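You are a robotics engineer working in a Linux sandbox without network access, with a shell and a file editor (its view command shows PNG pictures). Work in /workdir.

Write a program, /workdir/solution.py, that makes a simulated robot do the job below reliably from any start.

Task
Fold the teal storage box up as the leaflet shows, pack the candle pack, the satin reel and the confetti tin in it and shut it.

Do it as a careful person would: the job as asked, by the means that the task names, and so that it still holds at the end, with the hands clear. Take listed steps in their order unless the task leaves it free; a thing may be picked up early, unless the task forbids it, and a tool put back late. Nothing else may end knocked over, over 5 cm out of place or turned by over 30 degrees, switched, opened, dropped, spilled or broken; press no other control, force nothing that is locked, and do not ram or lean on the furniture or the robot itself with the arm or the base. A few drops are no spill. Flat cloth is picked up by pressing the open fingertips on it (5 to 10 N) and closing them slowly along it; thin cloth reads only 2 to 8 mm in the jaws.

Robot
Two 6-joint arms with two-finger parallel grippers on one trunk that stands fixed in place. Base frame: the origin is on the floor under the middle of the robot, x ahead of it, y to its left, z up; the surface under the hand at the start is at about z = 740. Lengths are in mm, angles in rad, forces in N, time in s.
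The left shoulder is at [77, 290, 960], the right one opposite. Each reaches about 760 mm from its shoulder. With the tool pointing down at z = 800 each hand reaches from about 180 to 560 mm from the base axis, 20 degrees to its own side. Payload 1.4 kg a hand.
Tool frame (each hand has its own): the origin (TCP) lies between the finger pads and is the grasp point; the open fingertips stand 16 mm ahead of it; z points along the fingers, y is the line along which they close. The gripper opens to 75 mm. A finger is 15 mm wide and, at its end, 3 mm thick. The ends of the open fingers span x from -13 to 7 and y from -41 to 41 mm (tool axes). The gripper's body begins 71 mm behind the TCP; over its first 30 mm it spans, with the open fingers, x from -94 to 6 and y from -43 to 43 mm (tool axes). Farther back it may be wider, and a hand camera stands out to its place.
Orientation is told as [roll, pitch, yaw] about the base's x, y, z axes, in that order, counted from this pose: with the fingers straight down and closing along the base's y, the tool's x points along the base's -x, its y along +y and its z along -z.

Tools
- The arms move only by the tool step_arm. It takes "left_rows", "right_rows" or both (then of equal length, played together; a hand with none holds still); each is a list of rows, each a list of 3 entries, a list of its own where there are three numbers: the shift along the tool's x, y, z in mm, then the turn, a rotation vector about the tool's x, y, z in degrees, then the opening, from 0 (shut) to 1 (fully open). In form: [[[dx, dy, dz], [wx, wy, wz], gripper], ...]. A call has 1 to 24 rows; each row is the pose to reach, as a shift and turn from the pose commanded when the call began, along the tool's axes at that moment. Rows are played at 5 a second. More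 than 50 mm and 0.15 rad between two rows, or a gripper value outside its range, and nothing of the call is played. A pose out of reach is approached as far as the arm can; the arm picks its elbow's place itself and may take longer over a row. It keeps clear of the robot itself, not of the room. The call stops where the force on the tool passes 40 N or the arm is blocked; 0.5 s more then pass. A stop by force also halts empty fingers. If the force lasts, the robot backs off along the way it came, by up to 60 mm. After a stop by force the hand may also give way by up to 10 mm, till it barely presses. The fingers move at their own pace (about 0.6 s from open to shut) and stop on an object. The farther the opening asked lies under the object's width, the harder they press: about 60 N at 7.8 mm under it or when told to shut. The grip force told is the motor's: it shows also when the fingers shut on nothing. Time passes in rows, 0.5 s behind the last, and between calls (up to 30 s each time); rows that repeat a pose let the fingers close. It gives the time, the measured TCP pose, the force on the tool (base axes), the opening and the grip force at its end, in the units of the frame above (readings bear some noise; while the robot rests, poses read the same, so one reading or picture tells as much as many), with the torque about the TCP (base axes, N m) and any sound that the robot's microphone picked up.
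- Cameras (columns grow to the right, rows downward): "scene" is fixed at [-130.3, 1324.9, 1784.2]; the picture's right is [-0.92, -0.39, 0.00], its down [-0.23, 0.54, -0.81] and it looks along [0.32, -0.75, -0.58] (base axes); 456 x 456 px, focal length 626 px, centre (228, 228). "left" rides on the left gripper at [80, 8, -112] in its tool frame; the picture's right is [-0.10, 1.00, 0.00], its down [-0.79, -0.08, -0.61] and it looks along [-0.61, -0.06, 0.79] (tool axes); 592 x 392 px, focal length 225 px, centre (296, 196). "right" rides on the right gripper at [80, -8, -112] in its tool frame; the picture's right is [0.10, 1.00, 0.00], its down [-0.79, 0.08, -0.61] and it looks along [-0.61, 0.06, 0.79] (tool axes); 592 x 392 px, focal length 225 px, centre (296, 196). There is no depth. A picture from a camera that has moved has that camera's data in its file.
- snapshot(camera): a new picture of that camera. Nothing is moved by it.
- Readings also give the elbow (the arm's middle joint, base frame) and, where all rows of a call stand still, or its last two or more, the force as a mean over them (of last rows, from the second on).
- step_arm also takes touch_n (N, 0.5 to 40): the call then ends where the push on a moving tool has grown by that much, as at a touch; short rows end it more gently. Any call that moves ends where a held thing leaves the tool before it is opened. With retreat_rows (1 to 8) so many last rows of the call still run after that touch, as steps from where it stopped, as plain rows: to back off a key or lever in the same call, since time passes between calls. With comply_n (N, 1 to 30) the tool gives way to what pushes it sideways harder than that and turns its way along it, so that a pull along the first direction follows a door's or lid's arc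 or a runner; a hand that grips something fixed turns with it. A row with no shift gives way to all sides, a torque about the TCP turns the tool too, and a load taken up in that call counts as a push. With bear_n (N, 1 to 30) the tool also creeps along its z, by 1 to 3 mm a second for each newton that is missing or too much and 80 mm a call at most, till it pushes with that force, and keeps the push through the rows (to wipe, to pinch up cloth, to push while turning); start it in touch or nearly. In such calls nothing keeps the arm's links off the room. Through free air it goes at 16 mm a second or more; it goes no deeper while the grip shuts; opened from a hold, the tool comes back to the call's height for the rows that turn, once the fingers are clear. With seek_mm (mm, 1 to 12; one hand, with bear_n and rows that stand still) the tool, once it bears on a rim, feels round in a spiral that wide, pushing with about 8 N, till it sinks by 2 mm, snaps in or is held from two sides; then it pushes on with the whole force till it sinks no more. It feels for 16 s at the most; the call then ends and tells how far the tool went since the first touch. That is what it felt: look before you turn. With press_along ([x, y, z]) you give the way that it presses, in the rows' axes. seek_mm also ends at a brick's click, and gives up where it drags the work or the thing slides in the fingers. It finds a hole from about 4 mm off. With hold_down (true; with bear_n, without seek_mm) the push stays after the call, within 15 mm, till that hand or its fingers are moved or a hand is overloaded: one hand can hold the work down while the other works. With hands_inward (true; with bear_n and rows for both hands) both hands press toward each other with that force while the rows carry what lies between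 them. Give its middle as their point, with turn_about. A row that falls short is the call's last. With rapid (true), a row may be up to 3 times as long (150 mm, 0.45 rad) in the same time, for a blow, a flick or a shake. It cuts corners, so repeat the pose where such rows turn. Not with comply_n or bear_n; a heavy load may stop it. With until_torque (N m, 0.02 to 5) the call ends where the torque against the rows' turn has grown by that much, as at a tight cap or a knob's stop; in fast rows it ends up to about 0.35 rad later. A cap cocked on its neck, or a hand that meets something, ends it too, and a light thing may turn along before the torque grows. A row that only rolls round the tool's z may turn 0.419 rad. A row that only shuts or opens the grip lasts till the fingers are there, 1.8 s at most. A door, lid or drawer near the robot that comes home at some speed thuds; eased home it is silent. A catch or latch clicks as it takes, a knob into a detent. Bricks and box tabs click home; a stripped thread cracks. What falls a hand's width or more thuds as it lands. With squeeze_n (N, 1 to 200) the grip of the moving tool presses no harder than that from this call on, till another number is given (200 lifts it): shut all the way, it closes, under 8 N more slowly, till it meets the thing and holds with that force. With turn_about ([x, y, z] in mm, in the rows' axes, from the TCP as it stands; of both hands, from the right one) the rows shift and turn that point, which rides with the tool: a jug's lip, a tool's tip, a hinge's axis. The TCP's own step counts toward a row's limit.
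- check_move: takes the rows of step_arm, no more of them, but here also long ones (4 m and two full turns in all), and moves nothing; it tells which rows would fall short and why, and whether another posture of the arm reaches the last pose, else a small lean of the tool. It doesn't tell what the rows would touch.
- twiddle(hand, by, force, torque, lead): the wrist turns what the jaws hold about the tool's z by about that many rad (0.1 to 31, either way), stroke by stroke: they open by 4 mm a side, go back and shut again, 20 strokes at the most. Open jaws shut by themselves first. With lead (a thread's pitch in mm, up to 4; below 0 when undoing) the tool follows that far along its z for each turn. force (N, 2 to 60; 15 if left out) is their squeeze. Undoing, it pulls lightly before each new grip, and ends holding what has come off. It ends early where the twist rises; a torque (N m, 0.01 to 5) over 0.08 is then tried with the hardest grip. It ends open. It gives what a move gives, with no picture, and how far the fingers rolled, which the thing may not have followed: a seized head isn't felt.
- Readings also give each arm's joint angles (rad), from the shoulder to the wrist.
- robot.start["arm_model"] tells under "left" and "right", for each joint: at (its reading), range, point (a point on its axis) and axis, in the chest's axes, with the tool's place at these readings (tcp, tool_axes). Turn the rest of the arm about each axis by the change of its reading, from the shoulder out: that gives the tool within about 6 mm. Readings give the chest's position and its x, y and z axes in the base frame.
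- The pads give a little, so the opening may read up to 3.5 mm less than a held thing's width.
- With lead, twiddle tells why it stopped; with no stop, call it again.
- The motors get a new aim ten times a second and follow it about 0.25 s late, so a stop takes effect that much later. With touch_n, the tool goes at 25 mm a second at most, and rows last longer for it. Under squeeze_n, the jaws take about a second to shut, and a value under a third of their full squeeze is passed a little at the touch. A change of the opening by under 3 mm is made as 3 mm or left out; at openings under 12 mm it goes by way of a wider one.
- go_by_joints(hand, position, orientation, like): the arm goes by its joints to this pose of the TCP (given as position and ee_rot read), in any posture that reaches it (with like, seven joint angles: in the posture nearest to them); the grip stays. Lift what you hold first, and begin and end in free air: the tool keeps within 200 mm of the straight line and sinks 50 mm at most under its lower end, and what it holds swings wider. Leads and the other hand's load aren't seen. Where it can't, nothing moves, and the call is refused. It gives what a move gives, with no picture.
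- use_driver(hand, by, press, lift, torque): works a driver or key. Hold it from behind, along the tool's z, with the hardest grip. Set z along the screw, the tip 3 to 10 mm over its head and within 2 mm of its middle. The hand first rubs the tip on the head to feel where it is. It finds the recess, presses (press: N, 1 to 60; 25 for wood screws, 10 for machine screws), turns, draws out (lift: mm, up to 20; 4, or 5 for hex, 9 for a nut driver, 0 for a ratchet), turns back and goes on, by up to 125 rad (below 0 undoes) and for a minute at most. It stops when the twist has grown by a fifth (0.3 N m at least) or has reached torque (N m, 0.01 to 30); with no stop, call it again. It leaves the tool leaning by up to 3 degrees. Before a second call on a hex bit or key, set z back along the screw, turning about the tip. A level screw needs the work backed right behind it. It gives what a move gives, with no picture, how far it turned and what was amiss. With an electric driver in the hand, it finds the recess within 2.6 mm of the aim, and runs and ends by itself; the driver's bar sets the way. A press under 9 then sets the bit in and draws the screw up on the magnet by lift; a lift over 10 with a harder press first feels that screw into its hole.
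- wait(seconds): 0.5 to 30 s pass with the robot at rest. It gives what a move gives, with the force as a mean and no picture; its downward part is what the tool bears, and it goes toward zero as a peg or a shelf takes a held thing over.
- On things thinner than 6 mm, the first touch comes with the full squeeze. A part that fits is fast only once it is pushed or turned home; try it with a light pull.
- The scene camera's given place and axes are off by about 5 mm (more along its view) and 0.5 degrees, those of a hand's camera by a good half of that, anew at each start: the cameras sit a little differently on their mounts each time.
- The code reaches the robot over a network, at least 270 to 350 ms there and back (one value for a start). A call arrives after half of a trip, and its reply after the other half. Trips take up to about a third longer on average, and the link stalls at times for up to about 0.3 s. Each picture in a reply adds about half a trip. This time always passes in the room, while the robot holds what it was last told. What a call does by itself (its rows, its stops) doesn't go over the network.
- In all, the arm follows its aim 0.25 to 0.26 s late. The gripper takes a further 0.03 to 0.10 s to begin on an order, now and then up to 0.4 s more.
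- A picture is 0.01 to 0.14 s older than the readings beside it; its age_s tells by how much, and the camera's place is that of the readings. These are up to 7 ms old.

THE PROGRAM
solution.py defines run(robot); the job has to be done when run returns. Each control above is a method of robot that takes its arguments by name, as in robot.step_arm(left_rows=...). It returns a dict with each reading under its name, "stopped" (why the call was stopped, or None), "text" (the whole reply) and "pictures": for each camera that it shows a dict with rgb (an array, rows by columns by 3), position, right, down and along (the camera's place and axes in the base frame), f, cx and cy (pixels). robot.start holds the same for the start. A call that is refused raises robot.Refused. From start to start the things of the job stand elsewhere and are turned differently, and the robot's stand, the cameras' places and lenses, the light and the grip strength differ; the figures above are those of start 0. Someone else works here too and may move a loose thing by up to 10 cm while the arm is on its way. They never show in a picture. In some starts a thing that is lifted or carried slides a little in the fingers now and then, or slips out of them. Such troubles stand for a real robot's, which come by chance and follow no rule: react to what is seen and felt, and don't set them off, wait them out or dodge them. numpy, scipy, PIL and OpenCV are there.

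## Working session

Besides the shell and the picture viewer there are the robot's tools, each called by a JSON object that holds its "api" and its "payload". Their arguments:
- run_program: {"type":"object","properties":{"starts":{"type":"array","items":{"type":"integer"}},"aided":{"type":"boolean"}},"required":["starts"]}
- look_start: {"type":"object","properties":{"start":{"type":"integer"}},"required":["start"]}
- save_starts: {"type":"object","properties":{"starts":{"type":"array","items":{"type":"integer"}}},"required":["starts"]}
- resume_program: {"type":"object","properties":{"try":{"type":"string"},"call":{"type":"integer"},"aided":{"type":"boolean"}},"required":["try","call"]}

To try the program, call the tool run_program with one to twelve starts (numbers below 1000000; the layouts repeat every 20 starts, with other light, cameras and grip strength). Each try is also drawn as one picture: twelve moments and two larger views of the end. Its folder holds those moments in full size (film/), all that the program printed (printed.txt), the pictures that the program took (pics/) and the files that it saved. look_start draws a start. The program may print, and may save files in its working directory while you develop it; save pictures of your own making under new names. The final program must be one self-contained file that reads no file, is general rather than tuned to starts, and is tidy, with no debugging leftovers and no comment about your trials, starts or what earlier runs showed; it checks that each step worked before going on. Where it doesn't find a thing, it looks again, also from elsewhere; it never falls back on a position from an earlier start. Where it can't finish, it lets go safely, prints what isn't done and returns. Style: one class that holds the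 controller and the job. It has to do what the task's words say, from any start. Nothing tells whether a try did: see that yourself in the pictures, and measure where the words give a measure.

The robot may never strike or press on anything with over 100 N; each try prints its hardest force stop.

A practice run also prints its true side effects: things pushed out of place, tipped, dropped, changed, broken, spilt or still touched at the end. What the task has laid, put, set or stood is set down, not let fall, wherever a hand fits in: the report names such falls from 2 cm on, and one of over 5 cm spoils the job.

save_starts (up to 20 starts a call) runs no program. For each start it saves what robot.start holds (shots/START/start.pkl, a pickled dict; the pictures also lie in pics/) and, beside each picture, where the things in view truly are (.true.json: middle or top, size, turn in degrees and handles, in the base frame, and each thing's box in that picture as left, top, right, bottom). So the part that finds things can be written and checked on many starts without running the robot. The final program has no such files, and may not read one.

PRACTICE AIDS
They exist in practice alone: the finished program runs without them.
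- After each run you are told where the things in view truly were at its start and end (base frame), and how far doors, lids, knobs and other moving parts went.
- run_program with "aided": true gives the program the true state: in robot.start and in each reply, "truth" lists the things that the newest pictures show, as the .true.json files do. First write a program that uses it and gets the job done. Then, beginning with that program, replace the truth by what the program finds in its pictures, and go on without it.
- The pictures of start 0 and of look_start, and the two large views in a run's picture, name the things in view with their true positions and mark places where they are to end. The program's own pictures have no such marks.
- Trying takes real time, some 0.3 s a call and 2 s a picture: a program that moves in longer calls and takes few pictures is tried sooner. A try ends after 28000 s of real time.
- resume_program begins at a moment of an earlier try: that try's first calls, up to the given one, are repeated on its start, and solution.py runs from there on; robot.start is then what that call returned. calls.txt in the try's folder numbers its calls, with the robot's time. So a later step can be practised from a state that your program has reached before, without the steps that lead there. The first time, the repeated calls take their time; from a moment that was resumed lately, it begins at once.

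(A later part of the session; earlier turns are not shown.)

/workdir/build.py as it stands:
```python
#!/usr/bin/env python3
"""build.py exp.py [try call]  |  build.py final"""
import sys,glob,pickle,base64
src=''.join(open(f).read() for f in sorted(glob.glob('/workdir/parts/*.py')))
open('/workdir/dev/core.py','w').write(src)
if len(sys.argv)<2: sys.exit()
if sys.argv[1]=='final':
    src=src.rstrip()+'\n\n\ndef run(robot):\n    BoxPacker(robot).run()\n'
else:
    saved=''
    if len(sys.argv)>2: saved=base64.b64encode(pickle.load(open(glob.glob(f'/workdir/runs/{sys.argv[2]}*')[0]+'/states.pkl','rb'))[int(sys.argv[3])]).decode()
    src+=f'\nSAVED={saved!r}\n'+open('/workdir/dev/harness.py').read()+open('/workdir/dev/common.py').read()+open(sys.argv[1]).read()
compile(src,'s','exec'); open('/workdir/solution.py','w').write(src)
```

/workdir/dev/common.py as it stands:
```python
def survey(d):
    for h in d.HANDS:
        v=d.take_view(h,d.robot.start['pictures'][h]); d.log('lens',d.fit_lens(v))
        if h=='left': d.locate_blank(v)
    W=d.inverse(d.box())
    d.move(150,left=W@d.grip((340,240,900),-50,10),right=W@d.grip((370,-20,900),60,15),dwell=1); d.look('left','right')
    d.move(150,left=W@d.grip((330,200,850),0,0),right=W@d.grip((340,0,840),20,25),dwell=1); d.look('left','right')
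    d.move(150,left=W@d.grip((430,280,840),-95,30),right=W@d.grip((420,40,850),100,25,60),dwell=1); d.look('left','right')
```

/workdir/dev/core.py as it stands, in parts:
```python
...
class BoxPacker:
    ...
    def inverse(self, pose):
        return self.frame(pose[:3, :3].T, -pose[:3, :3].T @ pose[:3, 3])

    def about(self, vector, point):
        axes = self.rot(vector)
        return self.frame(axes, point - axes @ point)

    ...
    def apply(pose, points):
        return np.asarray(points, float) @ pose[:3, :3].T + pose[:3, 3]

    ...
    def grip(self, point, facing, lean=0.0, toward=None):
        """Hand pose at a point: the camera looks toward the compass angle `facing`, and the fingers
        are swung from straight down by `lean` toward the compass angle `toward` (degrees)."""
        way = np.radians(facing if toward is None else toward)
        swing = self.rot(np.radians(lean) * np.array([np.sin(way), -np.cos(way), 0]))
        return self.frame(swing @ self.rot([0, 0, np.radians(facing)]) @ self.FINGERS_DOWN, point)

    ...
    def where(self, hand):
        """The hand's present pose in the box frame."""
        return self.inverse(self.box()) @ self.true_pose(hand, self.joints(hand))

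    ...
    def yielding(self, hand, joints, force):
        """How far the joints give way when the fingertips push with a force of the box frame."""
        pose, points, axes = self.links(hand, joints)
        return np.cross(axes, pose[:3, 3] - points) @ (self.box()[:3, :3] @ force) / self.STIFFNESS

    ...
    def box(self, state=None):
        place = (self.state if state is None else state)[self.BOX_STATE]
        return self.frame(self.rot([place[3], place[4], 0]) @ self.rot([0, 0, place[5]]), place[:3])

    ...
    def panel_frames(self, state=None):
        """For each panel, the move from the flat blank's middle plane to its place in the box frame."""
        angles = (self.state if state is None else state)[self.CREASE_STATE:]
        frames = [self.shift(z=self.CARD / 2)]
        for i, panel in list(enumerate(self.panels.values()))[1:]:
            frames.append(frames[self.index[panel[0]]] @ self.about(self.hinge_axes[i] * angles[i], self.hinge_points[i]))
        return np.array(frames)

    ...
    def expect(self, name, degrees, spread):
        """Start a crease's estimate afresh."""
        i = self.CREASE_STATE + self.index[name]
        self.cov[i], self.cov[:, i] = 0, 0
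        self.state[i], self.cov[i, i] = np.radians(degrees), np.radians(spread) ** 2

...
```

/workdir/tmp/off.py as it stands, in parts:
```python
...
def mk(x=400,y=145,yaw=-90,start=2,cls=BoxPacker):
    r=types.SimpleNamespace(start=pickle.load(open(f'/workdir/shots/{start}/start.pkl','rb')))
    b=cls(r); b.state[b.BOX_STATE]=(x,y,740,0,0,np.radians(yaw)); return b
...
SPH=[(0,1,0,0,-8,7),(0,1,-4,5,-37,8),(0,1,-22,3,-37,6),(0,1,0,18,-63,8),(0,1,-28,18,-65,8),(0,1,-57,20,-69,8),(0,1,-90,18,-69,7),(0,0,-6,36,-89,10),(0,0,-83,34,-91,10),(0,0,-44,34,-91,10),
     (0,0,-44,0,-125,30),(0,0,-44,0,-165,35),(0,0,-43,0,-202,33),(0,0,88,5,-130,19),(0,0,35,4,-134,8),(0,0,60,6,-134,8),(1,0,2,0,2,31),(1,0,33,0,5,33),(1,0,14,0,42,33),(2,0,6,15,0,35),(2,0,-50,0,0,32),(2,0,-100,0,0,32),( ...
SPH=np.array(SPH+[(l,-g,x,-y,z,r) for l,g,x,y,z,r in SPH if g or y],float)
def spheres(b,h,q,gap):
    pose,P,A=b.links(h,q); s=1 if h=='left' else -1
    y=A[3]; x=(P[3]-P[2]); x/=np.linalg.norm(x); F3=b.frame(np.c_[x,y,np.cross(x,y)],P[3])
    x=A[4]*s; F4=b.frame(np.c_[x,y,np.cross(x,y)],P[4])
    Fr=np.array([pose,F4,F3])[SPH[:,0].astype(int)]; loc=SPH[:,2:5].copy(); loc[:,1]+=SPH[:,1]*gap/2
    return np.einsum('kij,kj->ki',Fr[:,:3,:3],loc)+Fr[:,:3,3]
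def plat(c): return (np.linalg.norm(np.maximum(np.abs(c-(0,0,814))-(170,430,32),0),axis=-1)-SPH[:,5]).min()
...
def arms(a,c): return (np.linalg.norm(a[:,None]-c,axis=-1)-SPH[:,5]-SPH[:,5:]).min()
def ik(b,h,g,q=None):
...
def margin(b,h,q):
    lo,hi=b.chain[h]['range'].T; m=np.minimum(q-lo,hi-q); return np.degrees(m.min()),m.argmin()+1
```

```bash
cd /workdir && ./build.py && cd tmp && cat >> off.py <<'E'
def hand_points(gap):
    """points, radius, tag"""
    P=[];T=[]
    zs=np.r_[0,-2,np.arange(-5,-77,-4)]
    for z in zs:
        back=np.interp(-z,[0,29,60,66,76],[-5,-24,-45,-95,-95]); th=np.interp(-z,[0,29,68,76],[1.8,6.8,24,25])
        for x in np.linspace(back,6.5,int((6.5-back)/5)+2):
            for y in np.linspace(0 if x>-52 else 10,th,int(th/6)+2):
                for s in(-1,1): P.append((x,s*(gap/2+y),z)); T.append(0 if z>-45 else 1)
    for x in np.linspace(-94,6.5,18):
        for y in np.linspace(-43,43,16):
            for z in ((-82,) if abs(y)<42 and -93<x<6 else (-82,-90,-100)): P.append((x,y,z));T.append(2)
    return np.array(P),np.array(T)
_HP={};_DT={}
def panel_dist(b,pts,frames):
    if not _DT:
        for i in range(len(b.panels)): _DT[i]=cv2.distanceTransform(np.pad(b.plan!=i,200,constant_values=1).astype('u1'),cv2.DIST_L2,5)/2
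    out=[]
    for i,F in enumerate(frames):
        l=(pts-F[:3,3])@F[:3,:3]
        d=_DT[i][np.clip(((l[:,1]+240)*2).astype(int),0,1299),np.clip(((l[:,0]+350)*2).astype(int),0,1399)]
        out.append(np.hypot(d,l[:,2])-1.4)
    return np.array(out)
SH={'F':'front','B':'back','lid':'lid','tuck':'tuck'}
for s in('left ','right '):
    for k,v in dict(fe='front ear',be='back ear',o='outer',t='top',i='inner',w='wing').items(): SH[s[0].upper()+k]=s+v
HS={v:k for k,v in SH.items()}
def setang(b,**a):
    for k,v in a.items(): b.expect(SH[k],v,1)
def ev(b,h,w,q=None,touch=(),other=None):
    w=w if isinstance(w,tuple) else (w,); g,gap,F=w+(None,0,np.zeros(3))[len(w):]
    q,m=ik(b,h,g,q); qc=q+b.yielding(h,q,np.array(F,float)); c=spheres(b,h,q,gap); cc=spheres(b,h,qc,gap)
    k=round(gap)
    if k not in _HP: _HP[k]=hand_points(k)
    P,T=_HP[k]; big=(SPH[:,4]<-110)|(SPH[:,0]>0)
    pts=np.r_[b.apply(g,P),b.apply(b.inverse(b.box()),c[big])]; rad=np.r_[np.zeros(len(P)),SPH[big,5]]; T=np.r_[T,np.where((SPH[big,0]==0)&(SPH[big,2]>0),3,4)]
    D=panel_dist(b,pts,b.panel_frames())-rad; names=list(b.panels)
    for n in touch: D[b.index[SH.get(n,n)],T==0]=99
    i,j=np.unravel_index(D.argmin(),D.shape)
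    r=dict(q=q,miss=m,jm=margin(b,h,qc),plat=min(plat(c),plat(cc)),table=(pts[:,2]-rad)[T>0].min(),panel=(D[i,j],HS.get(names[i],'base')+'/'+['tip','fing','body','cam','wrist'][T[j]]),c=c,cc=cc)
    r['arm']=99 if other is None else min(arms(c,other['c']),arms(cc,other['cc']))
    return r
def path(b,h,ws,touch=(),other=None,verbose=False):
    """ws: list of (waypoint, angles dict)"""
    q=None;R=[]
    for w,a in ws:
        setang(b,**a); r=ev(b,h,w,q,touch,other); q=r['q']; R.append(r)
        if verbose: print('  ',a,np.degrees(q).round(),fmt([r]))
    return R
def fmt(R):
    i=min(range(len(R)),key=lambda i:R[i]['jm']); k=min(range(len(R)),key=lambda i:R[i]['panel'])
    return 'miss %.0f j%d %.0f@%d pl %.0f tb %.0f pan %.0f %s@%d arm %.0f'%(max(r['miss'] for r in R),R[i]['jm'][1],R[i]['jm'][0],i,min(r['plat'] for r in R),min(r['table'] for r in R),*R[k]['panel'],k,min(r['arm'] for r in R))
def score(R):
    return min(min(2*r['jm'][0]-r['miss'],r['plat'],r['table'],r['panel'][0],r['arm']) for r in R)
E
cat > r2.py <<'E'
from off import *
import itertools
def G(b,s,a,x,r,mu,facing):
    roll=lambda a:b.about([s*np.radians(a),0,0],np.array([0,s*56.5,1.4]))
    return roll(a-90)@b.grip((x,s*56.5,1.4+r),facing,mu,0)
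for yaw in(-100,-90,-80,-70):
  b=mk(390,155,yaw)
  for s,n in((-1,'F'),(1,'B')):
   for h in b.HANDS:
    setang(b,F=0 if s<0 else 86,B=0); res=[]; sg=-1 if h=='left' else 1
    for x,mu,facing in itertools.product((125,110)+((60,-30) if s<0 else ()),(15,30,40,50,60,70),(0,180)):
        R=path(b,h,[((G(b,s,a,sg*x,35,-sg*mu,facing),3),{n:a}) for a in(70,100,125,148)],touch=(n,'Lfe','Lbe','Rfe','Rbe'))
        res.append((score(R),x,mu,facing,fmt(R)))
    for r in sorted(res)[::-1][:2]: print(yaw,n,h[0],r[1:])
E
time python3 r2.py
```

```text
-100 F l (-30, 50, 180, 'miss 31 j4 2@3 pl 99 tb -33 pan -32 Lbe/wrist@3 arm 99')
-100 F l (-30, 40, 180, 'miss 53 j4 2@3 pl 93 tb -17 pan -15 Lw/wrist@3 arm 99')
-100 F r (125, 40, 180, 'miss 0 j5 23@3 pl 53 tb 15 pan 12 Ri/body@3 arm 99')
-100 F r (110, 40, 180, 'miss 0 j5 22@3 pl 55 tb 15 pan 12 Ri/body@3 arm 99')
-100 B l (110, 30, 0, 'miss 19 j4 2@0 pl 49 tb 19 pan -16 Lw/wrist@2 arm 99')
-100 B l (110, 15, 180, 'miss 6 j4 2@0 pl 59 tb 13 pan -18 tuck/cam@0 arm 99')
-100 B r (125, 40, 180, 'miss 0 j4 18@3 pl 1 tb 15 pan -1 Rfe/fing@3 arm 99')
-100 B r (110, 50, 180, 'miss 0 j4 8@3 pl -4 tb 5 pan -1 Rfe/fing@3 arm 99')
-90 F l (-30, 40, 180, 'miss 13 j4 2@3 pl 85 tb -15 pan -15 Lbe/wrist@3 arm 99')
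-90 F l (-30, 60, 0, 'miss 14 j4 2@3 pl 74 tb -21 pan -17 Lo/cam@3 arm 99')
-90 F r (125, 50, 180, 'miss 0 j4 13@3 pl 74 tb 5 pan 6 Ri/body@3 arm 99')
-90 F r (110, 50, 180, 'miss 0 j4 15@3 pl 74 tb 5 pan 6 Ri/body@3 arm 99')
-90 B l (110, 50, 0, 'miss 0 j4 4@0 pl 48 tb 5 pan -1 Lfe/fing@3 arm 99')
-90 B l (125, 40, 0, 'miss 0 j4 5@0 pl 32 tb 15 pan -1 Lfe/fing@3 arm 99')
-90 B r (125, 50, 180, 'miss 0 j4 8@3 pl 25 tb 5 pan -1 Rfe/fing@3 arm 99')
-90 B r (110, 50, 180, 'miss 0 j4 10@3 pl 26 tb 5 pan -1 Rfe/fing@3 arm 99')
-80 F l (-30, 30, 180, 'miss 6 j6 2@0 pl 70 tb -4 pan -1 base/body@3 arm 99')
-80 F l (60, 30, 180, 'miss 12 j4 2@3 pl 56 tb -4 pan -1 Li/body@3 arm 99')
-80 F r (-30, 60, 180, 'miss 12 j5 14@3 pl 77 tb -8 pan -19 Rfe/cam@3 arm 99')
-80 F r (125, 70, 180, 'miss 0 j5 9@3 pl 91 tb -24 pan -1 Ri/body@3 arm 99')
-80 B l (125, 50, 0, 'miss 0 j4 7@3 pl 6 tb 5 pan -1 Lfe/fing@3 arm 99')
-80 B l (110, 50, 0, 'miss 7 j4 2@3 pl 2 tb -1 pan -1 Lfe/fing@3 arm 99')
-80 B r (125, 40, 180, 'miss 32 j4 12@0 pl 53 tb 15 pan -1 Rfe/fing@3 arm 99')
-80 B r (125, 60, 180, 'miss 0 j4 13@3 pl 83 tb -9 pan -1 Ri/body@3 arm 99')
-70 F l (60, 40, 0, 'miss 0 j3 5@0 pl 46 tb 15 pan 5 F/fing@2 arm 99')
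-70 F l (125, 50, 0, 'miss 0 j3 2@0 pl 30 tb 5 pan 6 Li/body@3 arm 99')
-70 F r (-30, 70, 180, 'miss 9 j5 9@3 pl 92 tb -23 pan -19 Ro/cam@0 arm 99')
-70 F r (60, 70, 180, 'miss 36 j4 3@3 pl 122 tb -27 pan -19 Ri/cam@0 arm 99')
-70 B l (125, 70, 0, 'miss 0 j6 6@2 pl -6 tb -24 pan -1 Li/body@3 arm 99')
-70 B l (110, 15, 0, 'miss 17 j4 2@3 pl 9 tb 25 pan -25 Lw/wrist@1 arm 99')
-70 B r (110, 60, 180, 'miss 49 j4 20@0 pl 128 tb -9 pan -1 Rfe/fing@3 arm 99')
-70 B r (125, 60, 180, 'miss 42 j4 25@0 pl 133 tb -9 pan -1 Ri/body@3 arm 99')
real	0m25.700s
user	0m25.402s
sys	0m0.229s
```

```bash
cd /workdir && ls && wc -l parts/*.py dev/*.py tmp/off.py && cat parts/00_head.py parts/10_geom.py parts/20_arm.py
```

```text
L
build.py
dev
parts
pics
runs
shots
show.py
solution.py
start0
tmp
   54 parts/00_head.py
   45 parts/10_geom.py
  157 parts/20_arm.py
  100 parts/30_blank.py
  192 parts/40_see.py
   43 parts/45_lens.py
   58 dev/base0.py
    8 dev/common.py
  591 dev/core.py
   13 dev/e1.py
   27 dev/e2.py
   88 dev/harness.py
  110 dev/model0.py
   86 tmp/off.py
 1572 total
"""Fold the teal mailer box, pack the three goods in it and shut it.

Lengths are in mm. A hand's pose is that of the point midway between its fingertips. The box frame has
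its origin under the middle of the base, x to the right, y toward the lid and z up.
"""
import cv2
import numpy as np
from scipy.spatial.transform import Rotation


class BoxPacker:
    """The controller and the job."""

    HANDS = ("left", "right")
    JOINTS = [0, 1, 3, 4, 5, 6]
    FINGERS_DOWN = np.diag([-1.0, 1.0, -1.0])
    TIP = 16.0
    FULL_GAP = 75.0
    TABLE = 740.0
    CARD = 2.8
    # Cross-sections of a finger: place along it, reach of its sloping back, thickness.
    FINGER = ((0, -5, 1.8), (-29, -24, 6.8), (-68, -50, 24), (-82, -62, 25))
    # Stretches of a finger's outline as its camera sees it: ends, number of samples, outward side.
    FINGER_OUTLINE = (((6, 2.3, -4), (6.5, 6.3, -25), 8, (0, 1, 0)), ((6.5, 9.1, -34), (6.5, 20.1, -60), 8, (0, 1, 0)),
                      ((5.2, 0.3, -1.2), (5.2, 1.3, -1.2), 3, (0, 0, 1)), ((-10, 0, -8), (-32, 0, -39), 8, (0, -1, 0)))
    # How far friction lets each joint trail its command (rad); refined while moving.
    STICTION = (0.004, 0.015, 0.0095, 0.009, 0.0085, 0.007)
    STIFFNESS = np.array([75, 75, 75, 11, 10, 10]) * 1000.0

    # The estimated state: per arm its mounting, joint zeros, camera mount and a local remainder,
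    # then the pose of the box and its crease angles.
    ARM_STATE = {"left": slice(0, 24), "right": slice(24, 48)}
    BOX_STATE = slice(48, 54)
    CREASE_STATE = 53
    ARM_SIGMA = [10, 10, 6, .006, .015, .003, .015, .015, .015, .05, .05, .06,
                 3, 3, 4, .005, .005, .005, 1, 1, 1, .003, .003, .003]

    def __init__(self, robot):
        self.robot = robot
        self.reading = robot.start
        self.build_arms(robot.start)
        self.build_blank()
        self.state = np.zeros(self.CREASE_STATE + len(self.panels))
        self.cov = np.diag(np.square(self.ARM_SIGMA * 2 + [0] * (len(self.state) - 48))).astype(float)
        self.gap = {h: self.FULL_GAP for h in self.HANDS}
        self.commanded = {h: self.read_pose(h) for h in self.HANDS}
        self.aim = {h: self.joints(h) for h in self.HANDS}
        self.push = {h: np.zeros(3) for h in self.HANDS}
        self.drag = {h: np.zeros(6) for h in self.HANDS}
        self.stiction = {h: np.array(self.STICTION) for h in self.HANDS}
        self.droop = {h: np.zeros(6) for h in self.HANDS}
        self.seen_at = {h: self.joints(h) for h in self.HANDS}
        self.sounds = []

    # ------------------------------------------------------------------ geometry

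    @staticmethod
    def rot(vector):
        return cv2.Rodrigues(np.array(vector, float))[0]

    @staticmethod
    def rotvec(matrix):
        return Rotation.from_matrix(matrix[:3, :3]).as_rotvec()

    @staticmethod
    def frame(axes=np.eye(3), origin=(0, 0, 0)):
        pose = np.eye(4)
        pose[:3, :3], pose[:3, 3] = axes, origin
        return pose

    def inverse(self, pose):
        return self.frame(pose[:3, :3].T, -pose[:3, :3].T @ pose[:3, 3])

    def about(self, vector, point):
        axes = self.rot(vector)
        return self.frame(axes, point - axes @ point)

    def shift(self, x=0.0, y=0.0, z=0.0):
        return self.frame(origin=(x, y, z))

    @staticmethod
    def apply(pose, points):
        return np.asarray(points, float) @ pose[:3, :3].T + pose[:3, 3]

    def twist(self, start, end):
        """Shift and turn, in the outer axes, that take one pose to another."""
        return np.r_[end[:3, 3] - start[:3, 3], self.rotvec(end[:3, :3] @ start[:3, :3].T)]

    def between(self, start, end, part):
        step = self.twist(start, end) * part
        return self.frame(self.rot(step[3:]) @ start[:3, :3], start[:3, 3] + step[:3])

    def grip(self, point, facing, lean=0.0, toward=None):
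        """Hand pose at a point: the camera looks toward the compass angle `facing`, and the fingers
        are swung from straight down by `lean` toward the compass angle `toward` (degrees)."""
        way = np.radians(facing if toward is None else toward)
        swing = self.rot(np.radians(lean) * np.array([np.sin(way), -np.cos(way), 0]))
        return self.frame(swing @ self.rot([0, 0, np.radians(facing)]) @ self.FINGERS_DOWN, point)

    # ------------------------------------------------------------------ arms

    def build_arms(self, start):
        self.chain, self.mount = {}, {}
        chest = self.frame(np.array(start["chest axes"]).T, start["chest position"])
        for hand in self.HANDS:
            model = start["arm_model"][hand]
            axes = np.array(model["axis"])[self.JOINTS] @ chest[:3, :3].T
            tool = Rotation.from_matrix(chest[:3, :3] @ np.array(model["tool_axes"]).T).as_matrix()
            self.chain[hand] = {
                "at": np.array(model["at"])[self.JOINTS],
                "range": np.array(model["range"])[self.JOINTS],
                "points": self.apply(chest, model["point"])[self.JOINTS],
                "axes": axes / np.linalg.norm(axes, axis=1, keepdims=True),
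                "tip": self.frame(tool, self.apply(chest, model["tcp"])) @ self.shift(z=self.TIP)}
            self.mount[hand] = self.inverse(self.read_pose(hand)) @ self.told_camera(start["pictures"][hand])

    def read_pose(self, hand):
        axes = Rotation.from_euler("xyz", self.reading[hand + "_ee_rot"]).as_matrix() @ self.FINGERS_DOWN
        return self.frame(axes, self.reading[hand + "_position"]) @ self.shift(z=self.TIP)

    def links(self, hand, joints):
        """The hand's pose as the motors tell it, and the points and axes of the joints."""
        chain, pose = self.chain[hand], np.eye(4)
        points, axes = np.empty((6, 3)), np.empty((6, 3))
        for i in range(6):
            points[i], axes[i] = self.apply(pose, chain["points"][i]), pose[:3, :3] @ chain["axes"][i]
            pose = pose @ self.about(chain["axes"][i] * (joints[i] - chain["at"][i]), chain["points"][i])
        return pose @ chain["tip"], points, axes

    def solve_joints(self, hand, goal, joints, margin=0.0):
        """Joint angles for a pose as the motors tell it, and how far they miss it."""
        weights = np.array([1, 1, 1, 200, 200, 200.0])
        low, high = self.chain[hand]["range"].T
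        for _ in range(25):
            pose, points, axes = self.links(hand, joints)
            error = self.twist(pose, goal) * weights
            if np.linalg.norm(error) < 0.05:
                break
            jac = np.vstack([np.cross(axes, pose[:3, 3] - points).T, axes.T]) * weights[:, None]
            step = np.linalg.solve(jac.T @ jac + 20 * np.eye(6), jac.T @ error)
            joints = np.clip(joints + step * min(1, 0.5 / np.abs(step).max()), low + margin, high - margin)
        return joints, np.linalg.norm(error)

    def joints(self, hand):
        told = np.array(self.reading[hand + "_joint angles"])[self.JOINTS]
        return self.solve_joints(hand, self.read_pose(hand), told)[0]

    def true_pose(self, hand, joints, errors=None):
        """Where the hand truly is at these joint readings, by the arm's estimated errors."""
        errors = self.state[self.ARM_STATE[hand]] if errors is None else errors
        pose = self.about(errors[3:6], self.chain[hand]["points"][0]) @ self.links(hand, joints + errors[6:12])[0]
        return self.frame(self.rot(errors[21:24]) @ pose[:3, :3], pose[:3, 3] + errors[:3] + errors[18:21])

    def reach(self, hand, pose, joints=None):
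        """Joint readings that truly put the hand at a pose of the box frame, and the miss."""
        errors, pose = self.state[self.ARM_STATE[hand]], self.box() @ pose
        pose = self.frame(self.rot(-errors[21:24]) @ pose[:3, :3], pose[:3, 3] - errors[:3] - errors[18:21])
        pose = self.about(-errors[3:6], self.chain[hand]["points"][0]) @ pose
        joints = self.aim[hand] if joints is None else joints
        joints, miss = self.solve_joints(hand, pose, joints + errors[6:12], margin=-0.15)
        low, high = self.chain[hand]["range"].T
        allowed = np.clip(joints - errors[6:12], low + 0.03, high - 0.03)
        return allowed, miss + 200 * np.abs(allowed + errors[6:12] - joints).sum()

    def where(self, hand):
        """The hand's present pose in the box frame."""
        return self.inverse(self.box()) @ self.true_pose(hand, self.joints(hand))

    def aimed(self, hand):
        """The pose in the box frame that the hand was last sent to."""
        return self.inverse(self.box()) @ self.true_pose(hand, self.aim[hand])

    def yielding(self, hand, joints, force):
        """How far the joints give way when the fingertips push with a force of the box frame."""
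        pose, points, axes = self.links(hand, joints)
        return np.cross(axes, pose[:3, 3] - points) @ (self.box()[:3, :3] @ force) / self.STIFFNESS

    def play(self, tracks, **options):
        """Play lists of (joint angles, finger gap, force), leading each joint by its friction and load."""
        orders = []
        for row in zip(*tracks.values()):
            last = orders[-1] if orders else {h: (self.commanded[h], self.gap[h]) for h in tracks}
            order = {}
            for hand, (joints, gap, force) in zip(tracks, row):
                self.drag[hand] = np.clip(self.drag[hand] + (joints - self.aim[hand]) / 0.002, -1, 1)
                self.aim[hand], self.gap[hand], self.push[hand] = joints, gap, force
                lead = self.drag[hand] * self.stiction[hand] + self.droop[hand] + self.yielding(hand, joints, force)
                order[hand] = (self.links(hand, joints + lead)[0], gap)
            steps = [np.linalg.norm(self.twist(last[h][0], order[h][0]).reshape(2, 3), axis=1) for h in tracks]
            count = int(np.max(np.divide(steps, (46, 0.145)))) + 1
            orders += [{h: (self.between(last[h][0], pose, part), gap) for h, (pose, gap) in order.items()}
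                       for part in np.arange(1, count + 1) / count]
        to_tcp = self.shift(z=-self.TIP)
        for first in range(0, len(orders), 24):
            rows = {}
            for hand in tracks:
                origin = self.inverse(self.commanded[hand] @ to_tcp)
                rows[hand + "_rows"] = []
                for order in orders[first:first + 24]:
                    self.commanded[hand], gap = order[hand]
                    step = origin @ self.commanded[hand] @ to_tcp
                    rows[hand + "_rows"].append([step[:3, 3].tolist(), np.degrees(self.rotvec(step)).tolist(),
                                                 float(np.clip(gap / self.FULL_GAP, 0, 1))])
            self.step(rows, options)

    def step(self, rows, options):
        """One call of step_arm. If it falls short, take the arms as they stand and raise."""
        self.reading = self.robot.step_arm(**rows, **options)
        if self.reading["stopped"] or "out of reach" in self.reading["text"]:
            for hand in self.HANDS:
                if hand + "_rows" in rows:
                    self.commanded[hand], self.aim[hand], self.push[hand] = self.read_pose(hand), self.joints(hand), np.zeros(3)
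            raise RuntimeError(f"a move fell short: {self.reading['stopped'] or 'out of reach'}")

    def move(self, speed=60.0, dwell=0, options=None, **paths):
        """Lead one or both hands through poses of the box frame; a finger gap and a force may go with each."""
        paths = {h: p if isinstance(p, list) else [p] for h, p in paths.items()}
        last = {h: (self.aimed(h), self.gap[h], self.push[h], self.aim[h]) for h in paths}
        tracks = {h: [] for h in paths}
        for leg in zip(*paths.values()):
            goals, count = {}, 1
            for hand, goal in zip(paths, leg):
                goal = goal if isinstance(goal, tuple) else (goal,)
                pose, gap, force = goals[hand] = goal + (None, last[hand][1], np.zeros(3))[len(goal):]
                step, strain = self.twist(last[hand][0], pose), np.linalg.norm((force - last[hand][2]) * (1, 1, 0.3))
                length = max(np.linalg.norm(step[:3]) + 3 * strain, abs(gap - last[hand][1]) / 2)
                turn = np.linalg.norm(step[3:]) + 0.02 * strain
                count = max(count, int(np.ceil(max(5 * length / speed, turn / min(0.11, speed / 500)))))
            for hand, (pose, gap, force) in goals.items():
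                start, start_gap, start_force, joints = last[hand]
                for part in np.arange(1, count + 1) / count:
                    joints, miss = self.reach(hand, self.between(start, pose, part), joints)
                    if miss > 3:
                        raise RuntimeError(f"the {hand} hand cannot reach {pose[:3, 3].round()}")
                    tracks[hand].append((joints, start_gap + part * (gap - start_gap), start_force + part * (force - start_force)))
                last[hand] = (pose, gap, np.array(force, float), joints)
        self.play({h: t + t[-1:] * dwell for h, t in tracks.items()}, **(options or {}))

    def learn_friction(self, hand):
        """After a move through free air, adapt the lead to how far the joints stopped short."""
        short = np.clip(self.aim[hand] - self.joints(hand), -0.008, 0.008) * (np.abs(self.drag[hand]) == 1)
        self.stiction[hand] = np.clip(self.stiction[hand] + 0.12 * short * self.drag[hand], 0.002, 0.025)
        self.droop[hand] = self.droop[hand] + 0.12 * short

    def settle(self, hand, tolerance=1.3, tries=3):
        """Nudge the joints that friction has left off their aim."""
        for _ in range(tries):
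            if np.linalg.norm(self.twist(self.where(hand), self.aimed(hand))[:3]) < tolerance:
                return
            short = self.aim[hand] - self.joints(hand)
            self.drag[hand] = np.where(np.abs(short) > 0.003, np.sign(short), self.drag[hand])
            droop = self.droop[hand]
            self.droop[hand] = droop + 0.5 * short
            self.play({hand: [(self.aim[hand], self.gap[hand], self.push[hand])]})
            self.droop[hand] = droop
```

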